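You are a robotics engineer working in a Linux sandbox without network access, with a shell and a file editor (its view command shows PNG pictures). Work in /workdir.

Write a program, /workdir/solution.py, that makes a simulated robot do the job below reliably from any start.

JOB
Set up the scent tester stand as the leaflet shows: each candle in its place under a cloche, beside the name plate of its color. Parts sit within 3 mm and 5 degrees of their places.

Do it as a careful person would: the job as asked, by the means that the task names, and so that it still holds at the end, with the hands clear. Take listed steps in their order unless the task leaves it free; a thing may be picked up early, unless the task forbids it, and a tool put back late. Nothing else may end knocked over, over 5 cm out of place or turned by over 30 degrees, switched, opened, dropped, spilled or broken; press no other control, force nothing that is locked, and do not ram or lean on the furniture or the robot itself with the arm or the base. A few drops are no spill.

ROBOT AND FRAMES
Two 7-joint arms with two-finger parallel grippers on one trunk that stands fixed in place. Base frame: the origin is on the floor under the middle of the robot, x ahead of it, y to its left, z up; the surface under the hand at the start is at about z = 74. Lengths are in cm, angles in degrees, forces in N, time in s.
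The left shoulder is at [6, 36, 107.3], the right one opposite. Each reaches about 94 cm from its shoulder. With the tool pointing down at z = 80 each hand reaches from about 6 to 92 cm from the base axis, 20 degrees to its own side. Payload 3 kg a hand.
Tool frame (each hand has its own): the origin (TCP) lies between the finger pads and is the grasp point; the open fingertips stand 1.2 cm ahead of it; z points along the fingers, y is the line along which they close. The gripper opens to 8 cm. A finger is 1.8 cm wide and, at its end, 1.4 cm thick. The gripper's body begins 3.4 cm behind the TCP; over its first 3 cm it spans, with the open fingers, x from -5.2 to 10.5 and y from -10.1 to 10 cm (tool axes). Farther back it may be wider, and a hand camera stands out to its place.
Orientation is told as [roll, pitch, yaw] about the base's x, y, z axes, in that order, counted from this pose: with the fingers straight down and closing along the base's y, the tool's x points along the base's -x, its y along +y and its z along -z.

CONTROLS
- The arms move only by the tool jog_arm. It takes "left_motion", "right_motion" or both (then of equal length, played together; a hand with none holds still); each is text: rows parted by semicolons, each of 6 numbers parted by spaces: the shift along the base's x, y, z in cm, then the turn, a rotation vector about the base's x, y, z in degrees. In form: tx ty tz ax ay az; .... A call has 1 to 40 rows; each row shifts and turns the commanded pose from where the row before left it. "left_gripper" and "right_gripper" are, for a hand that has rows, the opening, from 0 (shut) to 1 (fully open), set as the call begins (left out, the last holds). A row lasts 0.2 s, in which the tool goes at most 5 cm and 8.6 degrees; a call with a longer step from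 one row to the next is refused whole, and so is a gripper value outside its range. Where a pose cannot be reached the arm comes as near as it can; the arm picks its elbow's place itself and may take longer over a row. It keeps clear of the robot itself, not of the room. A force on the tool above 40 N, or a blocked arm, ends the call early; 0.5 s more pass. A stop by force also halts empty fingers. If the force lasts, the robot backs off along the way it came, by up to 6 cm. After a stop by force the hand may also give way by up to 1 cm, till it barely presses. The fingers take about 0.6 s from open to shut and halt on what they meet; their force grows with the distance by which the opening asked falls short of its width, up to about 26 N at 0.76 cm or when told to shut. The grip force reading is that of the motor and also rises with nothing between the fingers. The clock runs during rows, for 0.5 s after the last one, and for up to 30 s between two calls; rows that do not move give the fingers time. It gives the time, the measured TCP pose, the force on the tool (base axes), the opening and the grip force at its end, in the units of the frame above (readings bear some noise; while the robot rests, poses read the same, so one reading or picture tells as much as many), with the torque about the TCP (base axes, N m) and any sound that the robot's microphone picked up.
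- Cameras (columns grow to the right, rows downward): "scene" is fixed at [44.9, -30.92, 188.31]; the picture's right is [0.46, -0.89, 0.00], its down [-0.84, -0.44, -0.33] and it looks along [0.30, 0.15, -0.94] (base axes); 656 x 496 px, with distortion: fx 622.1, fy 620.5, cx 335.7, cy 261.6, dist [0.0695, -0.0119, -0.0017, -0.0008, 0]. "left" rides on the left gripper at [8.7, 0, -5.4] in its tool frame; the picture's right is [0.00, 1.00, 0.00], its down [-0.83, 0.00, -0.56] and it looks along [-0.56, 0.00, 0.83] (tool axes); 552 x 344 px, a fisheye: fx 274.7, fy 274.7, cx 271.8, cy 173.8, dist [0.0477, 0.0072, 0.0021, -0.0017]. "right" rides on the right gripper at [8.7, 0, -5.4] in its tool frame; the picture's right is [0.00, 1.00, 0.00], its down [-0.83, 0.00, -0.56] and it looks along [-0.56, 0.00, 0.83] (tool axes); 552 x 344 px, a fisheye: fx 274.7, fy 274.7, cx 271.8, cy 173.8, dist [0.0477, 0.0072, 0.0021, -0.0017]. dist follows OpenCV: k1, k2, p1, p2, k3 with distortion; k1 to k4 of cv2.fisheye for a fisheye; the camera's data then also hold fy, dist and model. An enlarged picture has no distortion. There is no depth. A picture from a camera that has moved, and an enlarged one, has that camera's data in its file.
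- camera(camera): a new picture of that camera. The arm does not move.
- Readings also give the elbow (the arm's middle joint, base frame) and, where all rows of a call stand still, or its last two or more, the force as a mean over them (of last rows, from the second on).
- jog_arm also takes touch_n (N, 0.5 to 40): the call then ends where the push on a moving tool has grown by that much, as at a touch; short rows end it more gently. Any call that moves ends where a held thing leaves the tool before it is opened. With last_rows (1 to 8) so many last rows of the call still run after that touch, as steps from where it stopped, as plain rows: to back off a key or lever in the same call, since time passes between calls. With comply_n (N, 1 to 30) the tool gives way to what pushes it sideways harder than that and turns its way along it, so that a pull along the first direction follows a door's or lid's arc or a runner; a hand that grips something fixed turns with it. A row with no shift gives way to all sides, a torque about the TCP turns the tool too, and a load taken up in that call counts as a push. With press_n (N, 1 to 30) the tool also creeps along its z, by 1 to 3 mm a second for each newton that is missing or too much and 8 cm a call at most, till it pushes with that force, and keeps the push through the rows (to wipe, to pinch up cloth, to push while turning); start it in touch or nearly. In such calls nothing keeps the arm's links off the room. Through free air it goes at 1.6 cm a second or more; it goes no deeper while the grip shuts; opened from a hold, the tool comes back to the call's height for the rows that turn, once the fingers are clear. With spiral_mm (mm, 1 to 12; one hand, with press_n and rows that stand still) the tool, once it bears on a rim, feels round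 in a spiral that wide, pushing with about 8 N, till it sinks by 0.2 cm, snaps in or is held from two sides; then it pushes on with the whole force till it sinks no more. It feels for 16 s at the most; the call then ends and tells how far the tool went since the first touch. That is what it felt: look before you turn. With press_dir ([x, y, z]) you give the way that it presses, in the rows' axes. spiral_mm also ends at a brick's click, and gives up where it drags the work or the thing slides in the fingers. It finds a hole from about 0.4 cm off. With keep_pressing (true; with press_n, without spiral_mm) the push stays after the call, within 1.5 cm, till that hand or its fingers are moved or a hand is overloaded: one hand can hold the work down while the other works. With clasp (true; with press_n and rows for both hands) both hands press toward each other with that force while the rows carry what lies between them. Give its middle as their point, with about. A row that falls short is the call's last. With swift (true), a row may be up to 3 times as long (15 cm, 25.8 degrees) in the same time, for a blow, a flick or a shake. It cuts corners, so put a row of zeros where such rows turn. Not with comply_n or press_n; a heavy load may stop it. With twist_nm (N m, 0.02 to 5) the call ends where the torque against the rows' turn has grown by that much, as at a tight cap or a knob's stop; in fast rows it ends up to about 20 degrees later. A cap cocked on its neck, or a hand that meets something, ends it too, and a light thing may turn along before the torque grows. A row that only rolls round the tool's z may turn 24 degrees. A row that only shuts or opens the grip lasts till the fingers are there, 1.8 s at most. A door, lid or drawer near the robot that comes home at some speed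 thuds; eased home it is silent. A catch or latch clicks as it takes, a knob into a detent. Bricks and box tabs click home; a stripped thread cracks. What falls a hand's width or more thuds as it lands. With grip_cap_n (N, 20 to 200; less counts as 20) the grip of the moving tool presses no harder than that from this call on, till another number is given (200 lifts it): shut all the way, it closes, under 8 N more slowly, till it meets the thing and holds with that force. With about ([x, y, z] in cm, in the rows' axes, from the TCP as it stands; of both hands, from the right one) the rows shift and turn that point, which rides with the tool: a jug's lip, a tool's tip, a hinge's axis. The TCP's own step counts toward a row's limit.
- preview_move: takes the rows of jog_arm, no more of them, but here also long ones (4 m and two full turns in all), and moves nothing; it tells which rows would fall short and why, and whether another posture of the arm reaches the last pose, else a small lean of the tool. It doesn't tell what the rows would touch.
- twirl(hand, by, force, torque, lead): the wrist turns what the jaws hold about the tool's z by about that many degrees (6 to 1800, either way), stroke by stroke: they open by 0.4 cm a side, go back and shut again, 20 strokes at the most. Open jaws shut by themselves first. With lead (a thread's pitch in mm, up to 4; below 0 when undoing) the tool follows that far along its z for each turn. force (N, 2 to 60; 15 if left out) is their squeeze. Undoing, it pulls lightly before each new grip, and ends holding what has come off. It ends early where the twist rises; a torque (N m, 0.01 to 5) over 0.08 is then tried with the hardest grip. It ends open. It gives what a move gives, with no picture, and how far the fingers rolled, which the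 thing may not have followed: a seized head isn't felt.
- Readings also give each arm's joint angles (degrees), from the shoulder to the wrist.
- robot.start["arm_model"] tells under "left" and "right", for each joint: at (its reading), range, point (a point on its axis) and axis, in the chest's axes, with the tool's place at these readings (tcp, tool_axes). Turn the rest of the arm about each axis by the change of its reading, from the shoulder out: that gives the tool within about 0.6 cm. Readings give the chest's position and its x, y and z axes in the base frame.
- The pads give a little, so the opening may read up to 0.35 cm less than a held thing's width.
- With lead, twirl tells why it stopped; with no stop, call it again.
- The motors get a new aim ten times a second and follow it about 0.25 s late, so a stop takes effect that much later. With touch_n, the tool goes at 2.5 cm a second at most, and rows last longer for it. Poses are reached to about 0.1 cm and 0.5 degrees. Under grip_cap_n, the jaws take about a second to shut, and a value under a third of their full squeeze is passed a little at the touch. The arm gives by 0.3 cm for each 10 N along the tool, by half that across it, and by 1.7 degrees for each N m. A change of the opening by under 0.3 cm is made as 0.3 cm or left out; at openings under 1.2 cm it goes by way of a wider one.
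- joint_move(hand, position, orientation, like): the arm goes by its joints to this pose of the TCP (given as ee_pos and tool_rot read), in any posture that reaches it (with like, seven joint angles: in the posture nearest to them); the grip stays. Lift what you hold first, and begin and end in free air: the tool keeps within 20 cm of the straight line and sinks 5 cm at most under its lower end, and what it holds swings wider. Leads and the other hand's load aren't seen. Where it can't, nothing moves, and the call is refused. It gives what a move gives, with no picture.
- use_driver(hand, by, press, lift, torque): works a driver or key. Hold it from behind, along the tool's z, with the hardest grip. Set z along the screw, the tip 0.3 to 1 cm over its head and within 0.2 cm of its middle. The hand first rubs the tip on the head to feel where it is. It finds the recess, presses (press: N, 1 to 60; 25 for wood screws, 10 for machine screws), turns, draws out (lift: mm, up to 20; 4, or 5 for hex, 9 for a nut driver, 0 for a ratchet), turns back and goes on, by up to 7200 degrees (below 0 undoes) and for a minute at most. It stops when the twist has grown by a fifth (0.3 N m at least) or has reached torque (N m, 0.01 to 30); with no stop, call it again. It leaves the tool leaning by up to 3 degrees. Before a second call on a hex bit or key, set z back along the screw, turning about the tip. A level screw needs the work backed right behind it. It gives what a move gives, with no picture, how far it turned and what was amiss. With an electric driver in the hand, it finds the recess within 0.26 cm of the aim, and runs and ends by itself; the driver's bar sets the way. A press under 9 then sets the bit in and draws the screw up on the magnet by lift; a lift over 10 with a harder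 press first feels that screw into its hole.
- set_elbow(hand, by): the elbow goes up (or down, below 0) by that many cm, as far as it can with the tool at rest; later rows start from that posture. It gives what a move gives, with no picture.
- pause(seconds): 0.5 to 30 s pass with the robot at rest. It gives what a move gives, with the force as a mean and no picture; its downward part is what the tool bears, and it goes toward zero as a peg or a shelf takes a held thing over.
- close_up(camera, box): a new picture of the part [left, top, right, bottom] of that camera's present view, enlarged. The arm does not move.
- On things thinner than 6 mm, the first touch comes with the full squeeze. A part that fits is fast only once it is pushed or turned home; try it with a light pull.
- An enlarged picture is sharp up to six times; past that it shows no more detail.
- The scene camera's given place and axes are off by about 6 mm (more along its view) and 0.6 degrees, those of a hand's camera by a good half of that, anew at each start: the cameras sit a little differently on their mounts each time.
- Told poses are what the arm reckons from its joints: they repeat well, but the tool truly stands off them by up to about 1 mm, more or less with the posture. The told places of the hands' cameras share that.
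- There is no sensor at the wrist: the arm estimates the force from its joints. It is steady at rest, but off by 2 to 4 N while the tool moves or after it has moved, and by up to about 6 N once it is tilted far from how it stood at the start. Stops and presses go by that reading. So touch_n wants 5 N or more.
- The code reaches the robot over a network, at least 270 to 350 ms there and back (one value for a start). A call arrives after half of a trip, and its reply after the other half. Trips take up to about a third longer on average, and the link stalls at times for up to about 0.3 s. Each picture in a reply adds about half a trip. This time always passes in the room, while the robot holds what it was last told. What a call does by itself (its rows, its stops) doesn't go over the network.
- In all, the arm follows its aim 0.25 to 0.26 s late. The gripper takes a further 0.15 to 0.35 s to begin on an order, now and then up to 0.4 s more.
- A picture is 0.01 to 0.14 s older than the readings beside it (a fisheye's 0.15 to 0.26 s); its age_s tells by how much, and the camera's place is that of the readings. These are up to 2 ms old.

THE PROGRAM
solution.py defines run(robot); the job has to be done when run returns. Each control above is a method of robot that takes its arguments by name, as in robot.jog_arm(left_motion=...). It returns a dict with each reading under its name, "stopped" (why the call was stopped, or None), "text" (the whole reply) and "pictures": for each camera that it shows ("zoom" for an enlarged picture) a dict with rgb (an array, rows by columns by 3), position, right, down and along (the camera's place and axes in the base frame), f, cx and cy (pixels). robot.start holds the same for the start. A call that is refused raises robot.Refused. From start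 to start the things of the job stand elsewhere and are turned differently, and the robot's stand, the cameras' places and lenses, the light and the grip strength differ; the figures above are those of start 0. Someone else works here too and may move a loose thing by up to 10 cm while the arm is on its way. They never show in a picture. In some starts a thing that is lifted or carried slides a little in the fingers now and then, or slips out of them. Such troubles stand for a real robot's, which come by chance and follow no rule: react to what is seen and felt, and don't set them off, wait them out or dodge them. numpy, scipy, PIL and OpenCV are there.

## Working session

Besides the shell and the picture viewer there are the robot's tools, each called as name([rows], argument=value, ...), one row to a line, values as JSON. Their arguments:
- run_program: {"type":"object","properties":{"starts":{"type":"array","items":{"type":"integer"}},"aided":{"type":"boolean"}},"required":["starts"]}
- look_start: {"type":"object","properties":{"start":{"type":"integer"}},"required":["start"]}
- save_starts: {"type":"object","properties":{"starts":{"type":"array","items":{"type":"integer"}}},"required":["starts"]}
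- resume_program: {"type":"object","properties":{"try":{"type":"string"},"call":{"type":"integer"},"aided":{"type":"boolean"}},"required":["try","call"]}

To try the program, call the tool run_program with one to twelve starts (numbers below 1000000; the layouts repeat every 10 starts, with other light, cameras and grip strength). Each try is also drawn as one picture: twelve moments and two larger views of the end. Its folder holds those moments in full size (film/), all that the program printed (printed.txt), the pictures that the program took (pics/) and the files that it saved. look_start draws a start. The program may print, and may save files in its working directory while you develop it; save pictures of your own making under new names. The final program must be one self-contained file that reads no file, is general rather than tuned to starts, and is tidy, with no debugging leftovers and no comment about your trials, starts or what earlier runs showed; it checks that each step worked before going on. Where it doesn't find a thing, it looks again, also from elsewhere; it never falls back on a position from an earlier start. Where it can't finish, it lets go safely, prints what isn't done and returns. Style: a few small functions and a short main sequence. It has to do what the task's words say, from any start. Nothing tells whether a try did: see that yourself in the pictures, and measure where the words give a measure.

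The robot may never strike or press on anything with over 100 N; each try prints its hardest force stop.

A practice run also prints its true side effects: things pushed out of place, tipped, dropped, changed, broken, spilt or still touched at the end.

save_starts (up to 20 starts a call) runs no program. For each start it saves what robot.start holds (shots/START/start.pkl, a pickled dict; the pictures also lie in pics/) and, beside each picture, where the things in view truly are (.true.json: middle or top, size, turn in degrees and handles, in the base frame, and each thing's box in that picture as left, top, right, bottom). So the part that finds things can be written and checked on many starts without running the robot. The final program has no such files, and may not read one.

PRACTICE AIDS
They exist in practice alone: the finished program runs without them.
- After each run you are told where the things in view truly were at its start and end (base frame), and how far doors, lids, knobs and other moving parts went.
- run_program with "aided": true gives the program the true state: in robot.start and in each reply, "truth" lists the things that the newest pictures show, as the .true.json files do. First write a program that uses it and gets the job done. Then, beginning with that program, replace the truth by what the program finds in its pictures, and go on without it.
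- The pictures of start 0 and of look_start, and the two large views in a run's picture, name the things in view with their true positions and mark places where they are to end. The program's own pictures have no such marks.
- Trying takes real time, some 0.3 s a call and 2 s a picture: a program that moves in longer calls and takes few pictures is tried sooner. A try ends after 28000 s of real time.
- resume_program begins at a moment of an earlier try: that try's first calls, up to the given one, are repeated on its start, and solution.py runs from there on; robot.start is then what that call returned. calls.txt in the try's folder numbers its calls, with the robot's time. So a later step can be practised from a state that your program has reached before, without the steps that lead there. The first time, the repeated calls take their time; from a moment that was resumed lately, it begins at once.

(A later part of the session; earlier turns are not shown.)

```bash
cd /workdir && sed -n 420,1000p solution.py
```

```text
def jitters(count, shift, turn):
    """Random moves of a plate about its middle; the first is none."""
    steps = np.random.default_rng(0).normal(size=(count, 6)) * np.repeat([shift, turn], 3)
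    return [np.eye(4)] + [pose(2 * UP) @ twist(step) @ pose(-2 * UP) for step in steps[1:]]


class Paint:
    """Where some views show a plate's colour, leaving out what is hidden or is the candle of that colour."""
    SPOTS = np.array([(x, 0, z, 1) for x in np.linspace(-1.8, 1.8, 5) for z in (0.4, 1, 1.6, 3.7)]  # x, y, z, weight
                     + [(x, 0, z, -0.6) for x in (-1.5, 0, 1.5) for z in (-0.6, 2.7, 4.6)]
                     + [(x, 0, z, -0.6) for x in (-2.8, 2.8) for z in (0.5, 2, 3.5)])

    def __init__(self, colour, views, others, level):
        self.sights = [(view, likeness(view, TINTS[colour], level, shade=0.9)) for view in views]
        self.solids, self.twins = Solids(others), [Solids([part]) for part in others if part.colour == colour]

    def votes(self, points):
        """For each point, how much of the colour the views show there, and how many views show the point."""
        total, count = 0, len(self.sights) * (self.solids.distance(points) < -0.2).reshape(points.shape[:-1])
        for view, image in self.sights:
            eye, (pixels, shown) = view.T[:3, 3], in_sight(view, points)
            for solids, ends in [(self.solids, points)] + [(twin, 2 * points - eye) for twin in self.twins]:
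                shown &= ~solids.hide(eye, ends).reshape(shown.shape)
            total, count = total + view.sample(pixels, image) * shown, count + shown
        return np.array([total, count])

    def scores(self, poses, votes=None):
        """How well a plate at each of some poses has its colour where it should, and not on its label or round it."""
        spots = self.SPOTS[:, :3] @ poses[:, :3, :3].transpose(0, 2, 1) + poses[:, None, :3, 3]
        total, count = (votes or self.votes)(spots)
        return total @ self.SPOTS[:, 3] / (count @ (self.SPOTS[:, 3] > 0) + 20)

    def tumbled(self, places):
        """The likeliest poses of a plate that has come to rest in any way, at any of some places."""
        total, count = self.votes(places)
        best = places.reshape(-1, 3)[np.argsort(-total / (count + 1), axis=None)[:25]]
        middle = best[(norm(best - best[:, None]) < 2.5).sum(1).argmax()]
        cube = self.votes(middle + (np.indices((41, 41, 41)).transpose(1, 2, 3, 0) - 20) / 4)

        def votes(points):
            i, j, k = np.clip(np.rint((points - middle) * 4).astype(int) + 20, 0, 40).transpose(2, 0, 1)
            return cube[:, i, j, k]

        poses = pose(middle - 2 * UP) @ jitters(30000, 1, 150)
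        for kept, shift, turn in ((600, 0.4, 15), (200, 0.2, 8), (60, 0.1, 4)):
            tried = poses[np.argsort(-self.scores(poses, votes))[:kept], None] @ jitters(50, shift, turn)
            poses = tried[range(kept), self.scores(tried.reshape(-1, 4, 4), votes).reshape(kept, -1).argmax(1)]
        found = []
        for T in poses[np.argsort(-self.scores(poses, votes))]:
            if all(T[:3, 2] @ other[:3, 2] < 0.95 or abs(T[:3, 1] @ other[:3, 1]) < 0.95 for other in found):
                found.append(T if T[0, 1] > T[2, 1] else T @ flat(0, 0, 0, 180))  # its back is down or away
        return [T @ about((0, 0, 2), "y", turn) for T in found[:4] for turn in (0, 180)]


def colour_scores(model, views, level, yaws):
    """For each yaw and place, how well a part's colour fills its body and stays out of its surroundings."""
    images = [likeness(view, TINTS[model.colour or model.kind], level) for view in views]
    steps = np.arange(-45, 46) * CELL
    patch = np.stack(np.meshgrid(steps, steps, [0.0], indexing="ij"), -1)[:, :, 0]
    scores, heights = np.zeros((len(yaws), *GRID.shape[:2])), LEVELS[posture(model.kind, model.T)]
    for height in heights:
        sights = [in_sight(view, GRID + (level + height) * UP) for view in views]
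        votes = sum(view.sample(pixels, image) * shown for view, image, (pixels, shown) in zip(views, images, sights))
        votes = votes / (sum(shown for _, shown in sights) + 0.3)
        for score, yaw in zip(scores, yaws):
            body = Solids([Part(model.kind, flat(0, 0, -height, yaw) @ model.T)])
            away = body.distance(patch).reshape(patch.shape[:2])
            inside, around = away < 0.2, (away > 0.5) & (away < 1.7)
            score += cv2.filter2D(votes, -1, inside / inside.sum() - around / around.sum(), borderType=0)
    return scores / len(heights)


def edge_scores(model, views, level, yaws, area):
    """For each yaw and each place in an area, how well the pictures' edges run along a part's outline."""
    scores, counts = np.zeros((2, len(yaws), *GRID.shape[:2]))
    for view in views:
        dy, dx = np.gradient(np.log(view.image + 15), axis=(0, 1))
        xx, xy, yy = (cv2.GaussianBlur(a.sum(-1), (0, 0), 0.8) for a in (dx * dx, dx * dy, dy * dy))
        grain = np.dstack([yy - xx, -2 * xy]) / (xx + yy + model.shape.faint ** 2)[..., None]
        shown = in_sight(view, GRID + (level + 3) * UP)[1] & area
        for (k, yaw), i, j in product(enumerate(yaws), *(range(0, size, 20) for size in area.shape)):
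            tile = np.s_[i:i + 20, j:j + 20]
            if shown[tile].any():
                middle = GRID[tile].mean((0, 1))
                pieces = outline(Part(model.kind, flat(*middle[:2], level, yaw) @ model.T), view.T[:3, 3])
                run = np.diff(view.project(pieces), axis=1)[:, 0]
                angle, weight = 2 * np.arctan2(run[:, 1], run[:, 0]), shown[tile] * norm(run).sum()
                found = view.sample(view.project(GRID[tile][:, :, None] - middle + pieces.mean(1)), grain)
                scores[k][tile] += weight * (found * np.c_[np.cos(angle), np.sin(angle)]).sum(-1).mean(-1)
                counts[k][tile] += weight
    return scores / (counts + 30)


def region(near):
    """The places on the grid that are near a point, or all."""
    return norm((GRID - near)[..., :2]) < 14 if near is not None else np.ones(GRID.shape[:2], bool)


def search(model, views, level, others, near=None):
    """The likeliest poses, with scores, of a part that rests like the model on the others at some level."""
    under, over = (Solids(others).distance(GRID + (level + z) * UP).reshape(GRID.shape[:2]) for z in (-0.3, 1.5))
    area = (under < 0) & (over > 1.3) & region(near)
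    name, hits = posture(model.kind, model.T), []
    yaws = YAWS.get(name, [-90])
    if name in LEVELS:
        scores = area * colour_scores(model, views, level, yaws)
    else:
        scores = area * edge_scores(model, views, level, yaws, area)
    for _ in range(2):
        k, i, j = np.unravel_index(scores.argmax(), scores.shape)
        if scores.max() > 0.15:
            hits += [(flat(*GRID[i, j, :2], level, yaws[k] + turn) @ model.T, scores.max())
                     for turn in ALIKE.get(name, [0])]
        scores[:, norm(GRID - GRID[i, j]) < 3] = 0
    return hits


# ---------------------------------------------------------------- the arms

SHOULDER = {"left": np.array([6, 36, 107.3]), "right": np.array([6, -36, 107.3])}
UPPER_ARM, FOREARM, SPAN = 32.66, 39.28, 71.6
CAMERA = np.array([8.7, 0, -5.4])  # in the tool's axes
GAZE = np.array([-0.42, 0, 0.907])  # the middle of the camera's view that the fingers leave free


def aimed(place, yaw=0.0, pitch=0.0):
    """A tool pose that points down, or by the pitch away from its camera's side."""
    return pose(place, rot("yz", (-pitch, yaw)) @ DOWN)


def bearing(T):
    """A tool pose as place, lean and yaw, in which it can be blended with another without winding up the wrist."""
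    x, y, z, w = Rotation.from_matrix(T[:3, :3] @ DOWN).as_quat(canonical=True)
    yaw = 2 * np.degrees(np.arctan2(z, w))
    return np.r_[T[:3, 3], Rotation.from_matrix(rot("z", -yaw) @ T[:3, :3] @ DOWN).as_rotvec(degrees=True)[:2], yaw]


def borne(b):
    return pose(b[:3], rot("z", b[5]) @ twist([0, 0, 0, *b[3:5], 0])[:3, :3] @ DOWN)


def blend(A, B, shares):
    return [borne(bearing(A) * (1 - share) + bearing(B) * share) for share in shares]


def spaced(stops, pace, ease=False):
    """Poses that lead from the first of some stops through the others, at most pace cm apart."""
    marks = np.array([bearing(T) for T in stops])
    way = np.abs(np.diff(marks, axis=0))
    at = np.r_[0, np.cumsum(np.maximum(norm(way[:, :3]) / pace, (norm(way[:, 3:5]) + way[:, 5]) / min(8, 4 * pace)))]
    shares = np.linspace(0, 1, int(at[-1] * (1.6 if ease else 1)) + 2)[1:]
    shares = np.sin(shares * np.pi / 2) ** 2 if ease else shares
    return [borne(b) for b in np.transpose([np.interp(shares * at[-1], at, column) for column in marks.T])]


def joints(hand, T):
    """Elbow, wrist centre and the direction from it to the tool's axis, for a raised elbow."""
    z = T[:3, 2]
    forearm = unit(T[:3, 3] - 20.7 * z - SHOULDER[hand])
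    for _ in range(3):
        out = unit(forearm - (forearm @ z) * z)
        wrist = T[:3, 3] - 20.7 * z - 8.8 * out
        length, line = norm(wrist - SHOULDER[hand]), unit(wrist - SHOULDER[hand])
        along = min((length ** 2 + UPPER_ARM ** 2 - FOREARM ** 2) / (2 * length), UPPER_ARM)
        elbow = SHOULDER[hand] + along * line + np.sqrt(UPPER_ARM ** 2 - along ** 2) * unit(UP - line[2] * line)
        forearm = unit(wrist - elbow)
    return elbow, wrist, out


def wrist_turn(hand, T):
    ahead = joints(hand, T)[1] - SHOULDER[hand]
    return abs(bearing(T)[5] - np.degrees(np.arctan2(ahead[1], ahead[0])))


def reaches(hand, T, spare=0.3):
    elbow, wrist, out = joints(hand, T)
    forearm = unit(wrist - elbow)
    return (28 < norm(wrist - SHOULDER[hand]) < SPAN - spare and wrist[0] > 30 and forearm @ T[:3, 2] < 0.95
            and T[:3, 2] @ unit(UP - forearm[2] * forearm) < -spare / 2 and wrist_turn(hand, T) < 145)


def drawn_in(hand, T):
    """The pose, brought nearer to the shoulder if it is out of reach."""
    for _ in range(4):
        line = joints(hand, T)[1] - SHOULDER[hand]
        T = shifted(T, -max(norm(line) - SPAN, 0) * unit(line * [1, 1, 0]))
    return T


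@lru_cache(None)
def gripper(gap):
    """The left hand's shape for an opening, and balls (x, y, z, radius) that fill it."""
    fingers = [block((-0.9, 0.9), sorted(side * (gap / 2 + np.array(y))), z) for side in (-1, 1) for y, z in (
        ((0, 1.45), (-0.7, 1.2)), ((1, 2.1), (-1.6, -0.7)), ((1.2, 2.7), (-3.4, -1.6)))]
    body = [block((-2.3, 2.3), (-10.2, 10.2), (-10.5, -3.4)), block((-5.3, -2.3), (-1.9, 1.9), (-8, -4.1)),
            block((7, 11.3), (-1.5, 1.5), (-8.2, -4.5)), block((2.3, 7), (-1, 1), (-9.5, -7))]
    balls = [(*box[:3] + spot, r) for boxes, r in ((fingers, 0.3), (body, 0.9)) for box in boxes for spot in product(
        *(np.linspace(r - half, half - r, int(np.ceil((half - r) / r)) + 1) for half in box[3:6]))]
    balls += [(0, 0, z, 4.7) for z in (-13, -17, -21)] + [(0, 7, -13, 2.8), (0, -8, -10, 2.2)]
    return Shape(fingers + body + [drum(4.7, (-26, -10.5))]), np.array(balls)


def arm_balls(hand, T, gap):
    """Balls that fill a hand and its arm; the right one mirrors the left."""
    (elbow, wrist, out), side = joints(hand, T), np.sign(SHOULDER[hand][1])
    fork, back = side * np.cross(T[:3, 2], out), unit(elbow - wrist)
    links = [wrist + a * back + b * fork for a in (0, 6, 12, 18) for b in (0, 7.8)] + [wrist + 4.4 * out]
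    links += [*np.linspace(wrist + 22 * back, elbow, 4), *np.linspace(elbow, SHOULDER[hand], 5)]
    balls = gripper(round(gap, 1))[1]
    return np.r_[np.c_[apply(T, balls[:, :3] * [1, side, 1]), balls[:, 3]], np.c_[links, np.full(len(links), 5.4)]]


def apart(balls, others):
    return (norm(balls[:, None, :3] - others[:, :3]) - balls[:, 3:] - others[:, 3]).min()


class Arms:
    def __init__(self, robot):
        self.robot, self.readings = robot, robot.start
        self.mount = {hand: np.eye(4) for hand in HANDS}  # from a camera's told pose to its true one
        self.lens = {hand: View(hand, robot.start["pictures"][hand]) for hand in HANDS}
        self.seat = {hand: inv(self.tool(hand)) @ self.lens[hand].told for hand in HANDS}

    def tool(self, hand):
        return pose(self.readings[f"{hand}_ee_pos"], rot("xyz", self.readings[f"{hand}_tool_rot"]) @ DOWN)

    def gap(self, hand):
        return self.readings[f"{hand}_finger_gap"]

    def squeezes(self, hand):
        return self.readings[f"{hand}_gripper_force"] > 5

    def part(self, hand, T=None):
        return Part("hand", self.tool(hand) if T is None else T, shape=gripper(round(max(self.gap(hand), 0), 1))[0])

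    def lens_at(self, hand, T):
        """A hand's view, without a new picture, for its tool at a pose."""
        self.lens[hand].T = T @ self.seat[hand] @ self.mount[hand]
        return self.lens[hand]

    def follow(self, hand, poses, gap=None, **options):
        """Takes the tool through the poses, one a row. Tells whether it got to the last without a stop."""
        if gap is not None:
            options[f"{hand}_gripper"] = float(np.clip(gap / 8, 0, 1))
        poses = [self.tool(hand), *poses]
        rows = [" ".join(f"{v:.4f}" for v in between(A, B)) for A, B in zip(poses, poses[1:])]
        for k in range(0, len(rows), 40):
            self.readings = self.robot.jog_arm(**{f"{hand}_motion": ";".join(rows[k:k + 40])}, **options)
            if self.readings["stopped"]:
                return False
        miss = between(self.tool(hand), poses[-1])
        return norm(miss[:3]) < 0.6 and norm(miss[3:]) < 3

    def glide(self, hand, *legs, pace=3.0, **options):
        """Goes along some legs, each a pose or a list of poses, and comes to rest after each."""
        poses = [self.tool(hand)]
        for leg in legs:
            poses += spaced([poses[-1], *np.reshape(leg, (-1, 4, 4))], pace, ease=True)
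        return self.follow(hand, [drawn_in(hand, T) for T in poses[1:]], **options)

    def set_gap(self, hand, gap):
        self.follow(hand, [self.tool(hand)] * 7, gap)

    def shut(self, hand):
        self.follow(hand, [self.tool(hand)], 0)

    def look(self, hand, at=None):
        """A picture from a hand, enlarged round some points if they are given."""
        screens = [self.part(each) for each in HANDS]
        if at is None:
            return View(hand, self.robot.camera(camera=hand)["pictures"][hand], self.mount[hand], screens)
        lens = self.lens_at(hand, self.tool(hand))
        pixels, size = lens.project(at), np.array(lens.image.shape[1::-1])
        low, high = np.clip(pixels.min(0) - 20, 0, size - 60), np.clip(pixels.max(0) + 20, 60, size)
        reply = self.robot.close_up(camera=hand, box=[int(v) for v in (*low, *high)])
        return View(hand, reply["pictures"]["zoom"], self.mount[hand], screens)


# ---------------------------------------------------------------- knowing what stands where

HOME = {"left": aimed((56, 55, 108)), "right": aimed((56, -66, 108))}
POSTURE = {"left": [-21, -3, 0, 120, 0, 62, -21], "right": [-31, 6, 0, 110, 0, 64, -31]}  # the joint angles there
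< truncated lines 285-322 >
... 3]))[:6]


class Bench(Arms):
    def __init__(self, robot):
        super().__init__(robot)
        self.table = 74.0
        self.parts = []  # all that has been found
        self.stand = []  # the base and the parts in place on it
        self.lost = []  # the parts that have to be looked for again
        self.load = None  # the part that a hand holds, the plan for it, and where to stand it in case of trouble

    def around(self, *without):
        return [Part("table", pose(self.table * UP))] + [part for part in self.parts if part not in without]

    def way(self, hand, T):
        """Stops on an empty hand's way to a pose: up, across above everything, and down."""
        ends, points = (self.tool(hand), T), gripper(8.0)[1][:, :3]
        lowest = [min(apply(P, points)[:, 2].min(), P[2, 3] - 2) for P in ends]
        return [*(above(P, max(self.table + HEADROOM - z, 0)) for P, z in zip(ends, lowest)), T]

    def low_way(self, hand, T, load):
        """Legs of a way to a pose, straight or round a corner, that keeps a load as low as there is room for."""
        here, solids = self.tool(hand), Solids(self.around(load))
        points = apply(inv(here), load.points())

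        def clear(P):
            return min(solids.room(arm_balls(hand, P, 8)).min(), solids.distance(apply(P, points)).min()) > 2

        def raised(poses):
            z = [P[2, 3] + next((h for h in range(0, 22, 2) if clear(drawn_in(hand, above(P, h)))), 22) for P in poses]
            z = np.minimum(np.maximum.accumulate(z), np.maximum.accumulate(z[::-1])[::-1])  # no dips
            steps = np.abs(np.subtract.outer(*[np.arange(len(z))] * 2))
            z = (z - 2 * np.maximum(steps - 1, 0)).max(1)  # and gentle slopes
            return [above(P, height - P[2, 3]) for P, height in zip(poses, z)]

        middle = blend(here, T, [0.5])[0]
        corner = np.array([T[0, 3], here[1, 3], min(here[2, 3], T[2, 3])]) - middle[:3, 3]
        ways = [raised([here, *spaced([here, shifted(middle, corner * share), T], 1.5)]) for share in (0, 0.5, 1)]
        poses = min(ways, key=lambda poses: sum((P[2, 3] - self.table) ** 2 for P in poses) / len(poses) ** 0.7)
        return [poses[0], poses, T]

    def travel(self, hand, T, load=None, **options):
        """Takes a hand to a pose; an empty one sees to its elbow first, and again if it swings out on the way."""
        for _ in range(2):
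            if load is None and self.askew(hand):
                self.unwind(hand)
            stops, pace = (self.way(hand, T), 4.5) if load is None else (self.low_way(hand, T, load), 2.5)
            there = self.glide(hand, *stops, pace=pace, **options)
            if load is not None or self.readings["stopped"] or not self.askew(hand):
                break
        if not there and not self.readings["stopped"]:
            there = self.glide(hand, T) or norm(between(self.tool(hand), T)[:3]) < 2
        if not there:
            raise Trouble(f"the {hand} hand was stopped on its way")

    def askew(self, hand):
        return abs(self.readings[f"{hand}_joint angles"][2]) > 50

    def unwind(self, hand):
        """Gives an arm, well away from the work, its usual posture again."""
        self.glide(hand, *self.way(hand, HOME[hand]))
        for like in (POSTURE[hand], list(self.robot.start[f"{hand}_joint angles"])):
            with suppress(self.robot.Refused):
                self.readings = self.robot.joint_move(hand=hand, position=HOME[hand][:3, 3].tolist(),
                                                      orientation=[0, 0, 0], like=like)
                return

    def go_home(self, *hands):
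        """Takes hands out of the way, one after the other. One that the other arm is in the way of waits its turn."""
        for hand in hands:
            if norm(between(self.tool(hand), HOME[hand])) > 2:
                try:
                    self.travel(hand, HOME[hand])
                except Trouble:
                    if self.load:
                        raise
                    self.travel(OTHER[hand], HOME[OTHER[hand]])
                    self.travel(hand, HOME[hand])

    def visit(self, hand, T, **options):
        self.go_home(OTHER[hand])
        self.travel(hand, drawn_in(hand, T), **options)
        return self.look(hand)

    def overview(self, near=None):
        """Pictures from a row of places over the table, or from those near a point."""
        return [self.visit(hand, aimed((58, y, 106)), gap=8) for hand in HANDS for y in STATIONS[hand]
                if near is None or abs(y - near[1]) < 30]

    def circle(self, hand, target):
        """Pictures of a point from several sides."""
        turn = 1 if hand == "right" else -1
        return [self.visit(hand, self.way(hand, viewing(target, yaw * turn, pitch, 32))[1], gap=8)
                for yaw, pitch in ((-25, -15), (25, -25), (80, -10), (30, 18))]

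    def look_round(self, target, solids):
        """Pictures of a point from above and from four sides, each as slanting as there is reach and room for."""
        hands, stops = HANDS if target[1] > 0 else HANDS[::-1], []
        for yaw, most in ((0, -20), (-100, 20), (-35, 20), (35, 20), (100, 20)):
            ways = ((hand, self.way(hand, viewing(target, yaw, pitch, distance))[1:])
                    for pitch in range(most, -30, -8) for distance in (28, 34) for hand in hands)
            stops += islice(((hand, T) for hand, (over, T) in ways if reaches(hand, T) and all(
                solids.room(arm_balls(hand, P, 8)).min() > 2.5 for P in blend(over, T, (0.3, 0.6, 1)))), 1)
        return [self.visit(hand, T, gap=8) for hand, T in sorted(stops, key=lambda stop: stop[0])]

    def refit(self, part, views, spread=None, pivot=None, reach=1.2):
        """Fits a part that stands by itself, and gives the share of its edges that is seen."""
        views = nearest(views, part)
        cameras, movers = [view.T for view in views], self.stand if part in self.stand[:1] else [part]
        if spread is None:
            spread = FALLEN if lies(part.T) else RACKED if part.kind in FOOT else LOOSE
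        pivot = pose(part.T[:3, 3]) if pivot is None else pivot
        freedoms = [(movers, spread, pivot)] + [([view], SLOP) for view in views]
        share = fit(freedoms, [part], views, self.around(part), reach)[part]
        for view, T in zip(views, cameras):
            view.T = T
        return share

    def put(self, part, T):
        """Takes a part to be at a pose; the base takes along what is on it."""
        for rider in self.stand[1:] if part in self.stand[:1] else ():
            rider.T = T @ inv(part.T) @ rider.T
        part.T = T

    def likeliest(self, part, views, guesses):
        """Fits a part from guesses, each a pose, a weight and maybe a freedom, and keeps the best. Gives its share."""
        best, others = (0, 0, part.T), self.around(part)
        for T, weight, *freedom in guesses:
            self.put(part, T)
            share = self.refit(part, views, *freedom)
            if share > SEEN:
                weight *= self.credible(part, nearest(views, part), others)
            if share > SEEN and share * weight > best[0]:
                best = (share * weight, share, part.T)
        self.put(part, best[2])
        return best[1]

    def credible(self, part, views, others):
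        """How far to trust a fit: an empty slot has edges much like a plate's, and any clutter like a cloche's."""
        if part.kind == "plate":
            return Paint(part.colour, views, others, self.table).scores(part.T[None])[0] - 0.05
        if part.kind == "cloche":
            solids, core = Solids(others), apply(part.T, np.outer((0, 3) if lies(part.T) else [3], UP))
            return np.mean(solids.distance(part.points()) < -0.35) < 0.03 and solids.distance(core).min() > 0.8
        return 1

    def find(self, part, views, near=None):
        """Searches the views for a part, upright or, if it was lifted, fallen over. Gives the share that is seen."""
        others, hits = self.around(*self.stand if part in self.stand else [part]), []
        tops = [p for p in others if p.kind in ("base", "tier", "plate rack") and near is not None]
        levels = {self.table} | {round(p.T[2, 3] + 2 * p.shape.solids[0, 5], 1) for p in tops}
        upright = Part(part.kind, pose(FOOT.get(part.kind, 0) * UP), part.colour)
        for level in levels:
            if level == self.table or part.round:
                hits += search(upright, views, level, [p for p in others if part.round or "rack" not in p.kind], near)
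            if part.route and part.kind in LYING:
                hits += search(Part(part.kind, LYING[part.kind], part.colour), views, level, others, near)
        if part.route and part.kind == "plate":
            places = GRID[::2, ::2][region(near)[::2, ::2], None] + np.outer(self.table + np.arange(0.3, 14), UP)
            tumbled = Paint(part.colour, views, [p for p in others if not p.clear], self.table).tumbled(places)
            hits = [(T, 1) for T, _ in hits] + [(T, 0.85, ASKEW) for T in tumbled]
        return self.likeliest(part, views, hits)

    def find_again(self, part):
        """Looks for a part where it stood or was bound, then round there, then from farther off, then everywhere."""
        near, solids = part.T[:3, 3] * [1, 1, 0] + self.table * UP, Solids(self.around(part))
        views = self.look_round(near + 3 * UP, solids)
        rests = [T for T in (part.T, *part.route) if solids.distance(part.points(T)).min() < 0.4]
        guesses = [(T, 1) for T in rests] + [(T, 0.85, ASKEW) for T in rests if part.route]
        attempts = (lambda: self.likeliest(part, views, guesses), lambda: self.find(part, views, near),
                    lambda: self.find(part, views + self.overview(near), near),
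                    lambda: self.find(part, self.overview()))
        best, least = (0, part.T), 0.6 if part.kind == "header" else SEEN  # a fallen header half fits an upright one
        for attempt in attempts:
            if best[0] < max(SURE, least):
                share = attempt() * min(1, 75 / (60 + norm(part.T[:3, 3] - near)))  # it has hardly gone very far
                best = max(best, (share, part.T), key=lambda found: found[0])
        if best[0] < least:
            raise Stuck(f"the {part.name} is not to be seen in a state in which it can be taken")
        self.put(part, best[1])
        self.review(views, part)

    def in_plain_sight(self, part, view):
        points, eye = part.points(), view.T[:3, 3]
        shown = in_sight(view, points)[1] & ~Solids(self.around(part)).hide(eye, points + 0.05 * UP)
        return norm(eye - part.T[:3, 3]) < 38 and shown.mean() > 0.8

    def review(self, views, *without):
        """Notes the loose parts that should be in plain sight in the views, and are not."""
        for part in self.around(*self.stand, *without):
            if part.round or part.kind == "tier":
                plain, T = [view for view in views if self.in_plain_sight(part, view)], part.T
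                if plain and self.refit(part, plain) < GONE:
                    self.lost.append(part)
                part.T = T

    def add(self, part, views):
        """Finds a part for the first time; if need be with more pictures, which are added to the views."""
        for hand, y in (("right", -45), ("left", 20), ("right", -15), (None, None)):
            if self.find(part, views):
                self.parts.append(part)
                return part
            if hand:
                views += self.circle(hand, np.array([72, y, self.table + 4]))
        raise Stuck(f"no {part.name} is to be seen")

    def calibrate(self, base, views):
        """Learns from pictures of the base how the cameras sit on the hands, and how high the table is."""
        for hand in HANDS[::-1]:
            views += self.circle(hand, base.T[:3, 3])
        mine = [[view for view in views if view.hand == hand] for hand in HANDS]
        fit([([base], FLAT)] + [(group, MOUNT) for group in mine], [base], views, reach=1.5)
        self.mount = {hand: inv(group[0].told) @ group[0].T for hand, group in zip(HANDS, mine)}
        self.table = base.T[2, 3]

    def survey(self):
        """Finds the whole kit, and the racks that hold some of it."""
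        views = self.overview()
        self.stand = [self.add(Part("base"), views)]
        self.calibrate(self.stand[0], views)
        for kind, colour in [("tier", None)] * 2 + list(product(["candle"], COLOURS)):
            self.add(Part(kind, colour=colour), views)
        for kind, colours in (("header", [None]), ("side", [None] * 2), ("plate", COLOURS)):
            racked = [self.add(Part(kind, colour=colour), views) for colour in colours]
            middle = np.mean([part.T for part in racked], 0)
            self.parts.append(Part(f"{kind} rack", flat(*middle[:2, 3], self.table, yaw_of(middle))))
            for part in racked:
                self.refit(part, views)
        for kind in ["cup"] + ["cloche"] * 4:
            self.add(Part(kind), views)

    def kit(self, kind, colour=None):
        return [part for part in self.parts if (part.kind, part.colour) == (kind, colour) and part not in self.stand]

    def placed(self, *kinds):
        return [part for part in self.stand if part.kind in kinds]

    def viewpoint(self, hand, part, place, tools):
        """Where a hand best sees what the other can't of a part at a place. The other is to take these poses."""
        worker = np.concatenate([arm_balls(OTHER[hand], T, 8) for T in tools])
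        worker = worker[worker[:, 3] > 0.5][::2]
        there, solids = Part(part.kind, place), Solids(self.around())
        screens = Solids(self.around(part) + [self.part(OTHER[hand], tools[0])] + [there] * (not part.clear))
        known, options = np.eye(3) + insight(self.lens_at(OTHER[hand], tools[0]), there, screens) / 2, []
        for yaw, pitch, distance in product(range(-120, 121, 20), (10, 25, 40), (25, 33)):
            T = viewing(there.points().mean(0), yaw, pitch, distance)
            if reaches(hand, T):
                firmness = np.linalg.eigvalsh(known + insight(self.lens_at(hand, T), there, screens))
                options.append((np.log(firmness) @ [1, 0.3, 0] - distance / 50, T))
        for _, T in sorted(options, key=lambda option: -option[0]):
            stops = self.way(hand, T)
            passed = [arm_balls(hand, P, 8) for P in [T, *blend(*stops[:2], (1, 0.75, 0.5, 0.25))]]
            if all(solids.room(balls).min() > 2.5 and apart(balls[::2], worker) > 3 for balls in passed):
                return T
        raise Trouble(f"the {hand} hand has no view of the {part.name}")

    def measure(self, part, hand, supports, spread, *pivot):
        """Fits a part at a hand, and with the other hand's help the parts of the stand that are to bear it."""
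        views, freedoms, before = [self.look(hand)], [], part.T
```

```bash
cd /workdir && sed -n 1000,1330p solution.py
```

```text
        views, freedoms, before = [self.look(hand)], [], part.T
        if supports:
            surroundings = np.concatenate([part.points() + 4 * step for step in np.r_[np.eye(3), -np.eye(3)]])
            views.append(self.look(OTHER[hand], surroundings))
            freedoms += [(self.stand, STAND, self.stand[0].T)] + [([view], SLOP) for view in views]
            freedoms += [([support], PLAY) for support in supports if support.kind != "base"]
        fitted, others = [part, *supports], self.around(part, *supports)
        for widen in (1, 3):
            part.T = before
            shares = fit([([part], spread * widen, *pivot), *freedoms], fitted, views, others, 1 + widen / 2)
            if shares[part] > SEEN:
                break
        else:
            part.T = before
            raise Trouble(f"the {part.name} is not at the {hand} hand")
        if supports and max(shares[support] for support in supports) < GONE:
            self.lost.append(self.stand[0])
            raise Trouble("the stand is not where it was")
        return shares

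    def look_over(self, parts):
        """Fits the frame, and then some parts in place on it, to pictures from both sides. Gives their shares."""
        base, frame = self.stand[0], self.placed("base", "side", "tier")
        points, views = np.concatenate([part.points() for part in parts]), []
        for hand, yaw in zip(HANDS, (-60, 60)):
            self.visit(hand, viewing(points.mean(0), yaw, 15, 30), gap=8)
            views.append(self.look(hand, points))
        freedoms = [(self.stand, STAND, base.T)] + [([view], SLOP) for view in views]
        fit(freedoms + [([part], PLAY) for part in frame[1:]], frame, views, self.around(*frame), 1.5)
        shares = {}
        for part in parts:
            part.T, spread = part.seat(), SEATED["plate"] if part.kind == "plate" else PLACED
            shares |= fit([([part], spread)], [part], views, [p for p in self.around(part) if not p.clear], 0.8)
        return shares


# ---------------------------------------------------------------- choosing grips and places

# A hold: the tool's yaw on the part, the width between the pads, their x and y, and the height of the fingertips;
# what it costs, the pitches that the tool may have, and by how much less the fingers open to let go than to take.
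Hold = namedtuple("Hold", "yaw width x y tips cost pitches snug",
                  defaults=(0, (0, 10, -10, 18, -18, 25, -25, 30, 35), 0))


def plate_holds(width):
    """Holds on a plate that stands on an edge of some width: by its faces, or by its two upright edges."""
    by_faces = [Hold(yaw, 0.3, 0, 0, tips, 1 + tips ** 2 / 2) for yaw in (0, 180) for tips in (1.1, 1.8, 2.4, 3)]
    return by_faces + [Hold(90, width, 0, 0, tips, 1 + tips ** 2 / 2, snug=0.55) for tips in (1.1, 1.8, 2.4, 3, 3.4)]


HOLDS = {
    "side": [Hold(90, 0.9, 0, y, 7, (1.7 - y) / 2) for y in (1.7, 0.3)],
    "tier": [Hold(0, 5.8, x, 0, 0.25, abs(x) / 5) for x in (0, -2, 2, -4, 4)],
    "header": [Hold(yaw, 0.6, 0, 0, tips, tips) for yaw in (0, 180) for tips in (1, 2.4)],
    "plate": plate_holds(4.4), "plate on its head": plate_holds(4.4), "plate on its side": plate_holds(4),
    "candle": [Hold(0, 3.8, -0.25, 0, 0.7), Hold(0, 3.8, -0.25, 0, 1.2, 1.5)],
    "cloche": [Hold(0, 1.54, 0, 0, 4.9)],
    "cup": [Hold(0, 3.6, 0, 0, 1.2)],
    # The first, slanting holds on a lying plate can bring it to its slot; the others can only move and turn it.
    "lying plate": [Hold(90, 4.4, 0, y, 0.08, y, [-45, -49], 0.55) for y in (0, 1, 1.5)] + [
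        Hold(yaw, 4.4 if yaw % 180 else 4, *((0, off) if yaw % 180 else (off, 0)), 0.08, abs(off))
        for yaw in (0, 90, 180, 270) for off in (0, -1, 1, -2, 2)],
    "lying candle": [Hold(yaw, 3.8, 0, 0, 0.6) for yaw in (90, 270)],
    "lying cloche": [Hold(yaw, 4.82, 0, -0.5, 1.35, pitches=(0, 18, -18, 32, -35, -57)) for yaw in (90, 270)],
}
PINCH = Hold(0, 0.6, 12.2, 0, 2.1, pitches=[0])  # on the near end of a header that is too far off for upright fingers
Plan = namedtuple("Plan", "cost hand hold gap grip start end")  # start and end are turns of the part, in its own axes


def turns(part):
    """The turns that leave a part looking the same."""
    return [flat(0, 0, 0, yaw) for yaw in range(0, 360, 15 if part.round else 180 if part.kind == "tier" else 360)]


def leans():
    """The header as it will lie between leaning pads, which press it a little to the back wall of its rack."""
    return [pose((0, 0.15, 0)) @ about((0, 0, 3.15), "x", angle) for angle in range(12, 30)]


def tilts(part):
    """A round part on the edge of its foot, from where it falls upright."""
    return [turn @ about((0, part.shape.solids[0, 3], 0), "x", -24) for turn in turns(part)]


def topples(part):
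    """An upended plate at a slant, from where it falls flat."""
    rest = resting(part.kind, part.T)
    return [inv(rest) @ about((0, 0, 0), "x", angle) @ rest for angle in (-12, 12)]


def rolls():
    """A plate that is in its slot with one corner raised, which makes room for a finger beside the next plate."""
    return [pose((0.05 * x, 0, 0)) @ about((2.2 * x, 0, 0), "y", 7 * x) for x in (-1, 1)]


def fingers_at(x, y, tips, yaw, pitch):
    """The tool pose whose fingertips come down to some height."""
    return aimed((x, y, tips + 1.2 * np.cos(np.radians(pitch)) + 0.9 * abs(np.sin(np.radians(pitch)))), yaw, pitch)


def strain(hand, T, gap, solids):
    """What it costs to bring a hand down to a pose and up again; inf if it can't be done."""
    if not reaches(hand, T, 0.1):
        return np.inf
    room = np.inf
    for height in (0, 1.5, 4, 8, 12):
        room = np.minimum(room, solids.room(arm_balls(hand, drawn_in(hand, above(T, height)), gap)))
        if room.min() < 0.04:
            return np.inf
    return solids.care @ np.maximum(1 - room, 0) ** 2 + wrist_turn(hand, T) / 300 + (not reaches(hand, T, 0.35))


def easiest(hand, T, options, grip, gap, solids):
    """Of some turns of a part at a pose, the one at which a grip costs least, and that cost."""
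    costs = [strain(hand, T @ turn @ grip, gap, solids) + 30 * (1 - turn[2, 2]) + 4 * turn[2, 3] for turn in options]
    return options[np.argmin(costs)], min(costs)


def takes(part, start, others):
    """The ways to take a part that stands at a pose among others, the easiest first."""
    far = part.kind == "header" and start[0, 3] > 88
    solids, found = Solids([*others, Part(part.kind, start)]), []
    holds, rest = [PINCH] if far else HOLDS[posture(part.kind, start)], resting(part.kind, start)
    for hand, (hold, pitch) in product(HANDS, [(hold, pitch) for hold in holds for pitch in hold.pitches]):
        grip = inv(rest) @ fingers_at(hold.x, hold.y, hold.tips, hold.yaw, pitch)
        gap = max(hold.width + 0.8, 2.5 if far else 2)
        turn, cost = easiest(hand, start, leans() if far else turns(part), grip, gap, solids)
        if cost < np.inf:
            found.append(Plan(cost + hold.cost + abs(pitch) / 15, hand, hold, gap, grip, turn, None))
    return sorted(found, key=lambda plan: plan.cost)


def plan_move(bench, part, ways, end):
    """Of some ways to take a part, the easiest to bring it to a pose with, or None."""
    best, options = None, turns(part)
    if part.round and lies(part.T) and not lies(end):
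        options = tilts(part)
    elif upended(part.kind, end):
        options = topples(part)
    elif part.kind == "plate" and end[2, 3] > bench.table + 4.4:
        options += rolls()
    for plan in ways:
        if best is None or plan.cost < best.cost:
            gap = plan.gap - plan.hold.snug
            turn, cost = easiest(plan.hand, end, options, plan.grip, gap, Solids(bench.around(part)))
            if plan.cost + cost < (best.cost if best else np.inf):
                best = plan._replace(cost=plan.cost + cost, end=turn)
    return best


def cheapest(options):
    """What follows the lowest cost in some options; nothing if none can be done."""
    return min((option for option in options if option[0] < np.inf), key=lambda option: option[0], default=[])[1:]


def plan_push(bench, part):
    """The hand, and its first and last pose, that push a fallen part toward where there is more room; or nothing."""
    others, things, points, options = Solids(bench.around(part)), Solids(bench.around(part)[1:]), part.points(), []
    solids, middle = Solids(bench.around(part) + [part]), points.mean(0)
    for angle, length, offset in product(yaw_of(part.T) + np.arange(0, 360, 30), (4, 9), (0, -1.5, 1.5)):
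        way, aside = rot("z", angle).T[:2]
        swept = points + np.linspace(0.5 * way, length * way, 10)[:, None] + 0.5 * UP
        if others.distance(swept).min() < 0.1 or swept[..., 0].min() < 58:
            continue
        gain = min(things.distance(middle + length * way + 5 * UP)[0], 12) - swept[-1, 0, 0] / 4 - abs(offset)
        rear = min(points[np.abs((points - middle) @ aside - offset) < 1], key=lambda point: point @ way)
        spot = (middle + offset * aside + ((rear - middle) @ way) * way)[:2]
        tips = max(points[:, 2].min(), rear[2] - 0.5) if part.kind == "plate" else points[:, 2].min()
        for hand, turn, pitch, back in product(HANDS, range(0, 360, 90), (0, 15, -15, 30, -30, -45), (1.2, 2)):
            T = fingers_at(*spot - back * way[:2], tips, angle + turn, pitch)
            if T[:3, 2] @ way < 0.1 and strain(hand, above(T, 0.3), 0, solids) < np.inf:
                end = shifted(T, (length + back - 1) * way)
                cost = sum(strain(hand, above(P, 0.3), 0, others) for P in blend(T, end, (0, 0.5, 1)))
                options.append((cost + abs(pitch) / 30 - back - gain, hand, T, end))
    return cheapest(options)


def plan_nudge(bench, plate, seat):
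    """The hand, and its first and last pose, that bring a plate that leans in its slot upright; or nothing."""
    way, options = -np.sign(plate.T[:3, 2] @ seat[:3, 1]) * seat[:3, 1], []
    for hand, yaw, pitch, tips in product(HANDS, (90, 270), (0, 10, -10, 18, -18, 25, -25), (3.2, 3.5)):
        T = seat @ fingers_at(0, 0, tips, yaw, pitch)
        rim = apply(T, list(product((-0.9, 0.9), [0], np.linspace(-1, 1.2, 23)))) - seat[:3, 3]
        end = shifted(T, -((rim[rim[:, 2] < 4] @ way).max() + 0.15) * way)
        start = shifted(end, -1.1 * way)
        cost = sum(strain(hand, P, 0, Solids(bench.around(plate))) for P in (start, end))
        options.append((cost + strain(hand, start, 0, Solids([plate])) + 3 * tips, hand, start, end))
    return cheapest(options)


def free_places(bench, part, rest, keep_off=()):
    """Poses on the table with room all round for a part that rests in some way, the nearest first."""
    middle, solids = bench.stand[0].T[1, 3], Solids([*bench.around(part)[1:], *keep_off])
    places, yaws = [], [-90] if part.kind in LYING and not lies(rest) else [0, 180, -90]
    for x, y, yaw in product(range(59, 80, 3), np.arange(-58, 56, 2) + middle, yaws):
        T = flat(x, y, bench.table, yaw) @ rest
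        points = part.points(T)[::3]
        room = solids.distance(points).min()
        if room > 2 and points[:, 0].min() > 56 and np.abs(points[:, 1] - middle).max() < 62:
            places.append((norm(T[:2, 3] - part.T[:2, 3]) - 10 * min(room, 6), T))
    return [T for _, T in sorted(places, key=lambda place: place[0])][::4]


# ---------------------------------------------------------------- handling

ENTRY = {  # how far a part goes down once it has met its seat
    "side": 1.1, "tier": 1.4, "header": 3.1, "plate": 0.8, "candle": 0.6, "cloche": 2.5, "cup": 1.0}
PUSH = {"side": 12, "tier": 12, "header": 12}  # force that ends a descent, if not the gentle one
GENTLE = 8


def near(part, goal, beside, off=0.3):
    """Whether all of a part's foot is no more than so far beside, and so far above or below, where it belongs."""
    foot = part.shape.pieces[part.shape.pieces[:, 0, 2] == 0, 0]
    miss = apply(part.T, foot) - apply(goal, foot)
    return norm(miss[:, :2]).max() < beside and np.abs(miss[:, 2]).max() < off


def seated(part, seat, beside, off=0.3):
    """The same for a part at its seat. No rim centres a cloche, so more is asked of it."""
    return near(part, seat, 0.22 if part.clear else beside, off)


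def holds(bench, plan, slack=0.4):
    """Whether the fingers squeeze something that is as wide as the plan says, or a little wider."""
    width = plan.hold.width
    return bench.squeezes(plan.hand) and max(width - 0.5, width / 3) < bench.gap(plan.hand) < width + slack


def check_held(bench, part, plan, supports=()):
    """Finds where the part now sits in the fingers."""
    pivot = 1 if supports and not part.round else 0.15  # the hand's own camera can hardly tell it
    spread = (CLAMPED if plan.hold.width < 1 else HELD) * [1, 1, 1, 1, pivot, 1]
    if not holds(bench, plan):
        raise Trouble(f"the {part.name} is not in the fingers")
    bench.measure(part, plan.hand, supports, spread, bench.tool(plan.hand))


def ease_out(bench, header, hand):
    """Raises the pinched header's far end, then its near end. It rights itself in the pads as it leaves the rack."""
    def heave(*rows):
        poses = [bench.tool(hand)]
        for roll, up, out in rows:
            rolled = header.T @ about((13.5, 0, 1.1), "y", roll) @ inv(header.T) @ poses[-1]
            poses.append(shifted(rolled, header.T[:3, :3] @ [0, -out, up]))
        bench.follow(hand, poses[1:])

    slant, low = np.arccos(-bench.tool(hand)[2, 2]) - np.radians(3), bench.tool(hand)[2, 3]
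    for _ in range(4):  # the gap is narrower than this while the header leans on the rack's rim, where it would jam
        if bench.gap(hand) < 0.57 / np.cos(slant) + 1.55 * np.tan(slant):
            heave((0, 0, -0.12))
    heave(*[(1.8, 0, 0)] * 5, *[(0, 0.4, 0)] * 2)
    for _ in range(4):  # the arm gives a little, and the header has room to lean only once it is half out
        if bench.tool(hand)[2, 3] < low + 0.5:
            heave((1.5, 0.35, 0))
    heave(*[(0.7, 0.1, 0.25)] * 3)
    for _ in range(3):
        if bench.gap(hand) > 0.8:
            heave(*[(2, 0.2, 0)] * 2)


def find_droop(bench, header, hand):
    """Finds, with the other hand's help, how far the header has turned between the pads."""
    tool = bench.tool(hand)
    bench.travel(OTHER[hand], bench.viewpoint(OTHER[hand], header, header.T, [tool]), gap=8)
    guesses = [(tool @ pose(axes=rot("y", angle)) @ inv(tool) @ header.T, 1, CLAMPED, tool)
               for angle in range(-28, 15, 6)]
    bench.likeliest(header, [bench.look(each) for each in HANDS], guesses)
    bench.go_home(OTHER[hand])


def confirm(bench, part, view):
    """Makes sure that a part and its neighbours still stand where they did."""
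    before = part.T
    if bench.refit(part, [view]) < SEEN or not near(part, before, 1):
        bench.put(part, before)
        raise Trouble(f"the {part.name} is not where it was")
    bench.review([view], part)
    if bench.lost:
        raise Trouble(f"the {bench.lost[0].name} is not where it was")


def pick(bench, part, plan, goal):
    """Looks at a part that is bound for a pose, takes it and lifts it."""
    hand = plan.hand
    confirm(bench, part, bench.visit(hand, above(part.T @ plan.start @ plan.grip, 12), gap=plan.gap,
                                     grip_cap_n=30 if part.kind in ("side", "tier") else 20))
    T, part.route = part.T @ plan.start @ plan.grip, [part.T, goal @ plan.end]
    touch = {} if plan.hold is PINCH else {"touch_n": GENTLE}
    there = (bench.glide(hand, above(T, 3.5), pace=1.5)
             and bench.glide(hand, above(T, -0.2 if lies(part.T) else 0), pace=0.4, **touch))
    if not there and norm(between(bench.tool(hand), T)[:3]) > 0.4:
        raise Trouble(f"the fingers met something at the {part.name}")
    bench.shut(hand)
    if not holds(bench, plan, slack=plan.gap):
        raise Trouble(f"the fingers missed the {part.name}")
    if plan.hold is PINCH:
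        ease_out(bench, part, hand)
    bench.glide(hand, above(bench.tool(hand), 4), pace=0.7)
    part.T = bench.tool(hand) @ inv(plan.grip)
    bench.load = (part, plan, part.route[plan.hold is PINCH])
    if plan.hold is PINCH and holds(bench, plan):
        find_droop(bench, part, hand)
    check_held(bench, part, plan)


@contextmanager
def riding(bench, part, hand):
    """Gives the tool's pose on a held part, and takes the part to have gone along with whatever the hand does."""
    grip = inv(part.T) @ bench.tool(hand)
    try:
        yield grip
    finally:
        part.T = bench.tool(hand) @ inv(grip)


def carry(bench, part, hand, goal, far=False, **options):
    """Moves a hand so that its part comes to a pose."""
    with riding(bench, part, hand) as grip:
        if far:
            bench.travel(hand, drawn_in(hand, goal @ grip), part)
        else:
            bench.glide(hand, goal @ grip, **options)


def release(bench, plan):
    bench.set_gap(plan.hand, max(plan.gap - plan.hold.snug, bench.gap(plan.hand) + 0.35))
    bench.load, tool = None, bench.tool(plan.hand)
    clear = above(tool, 3) if tool[2, 2] < -0.6 else tool @ pose(-4 * UP)
    bench.glide(plan.hand, clear, above(clear, 7), pace=1)
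```

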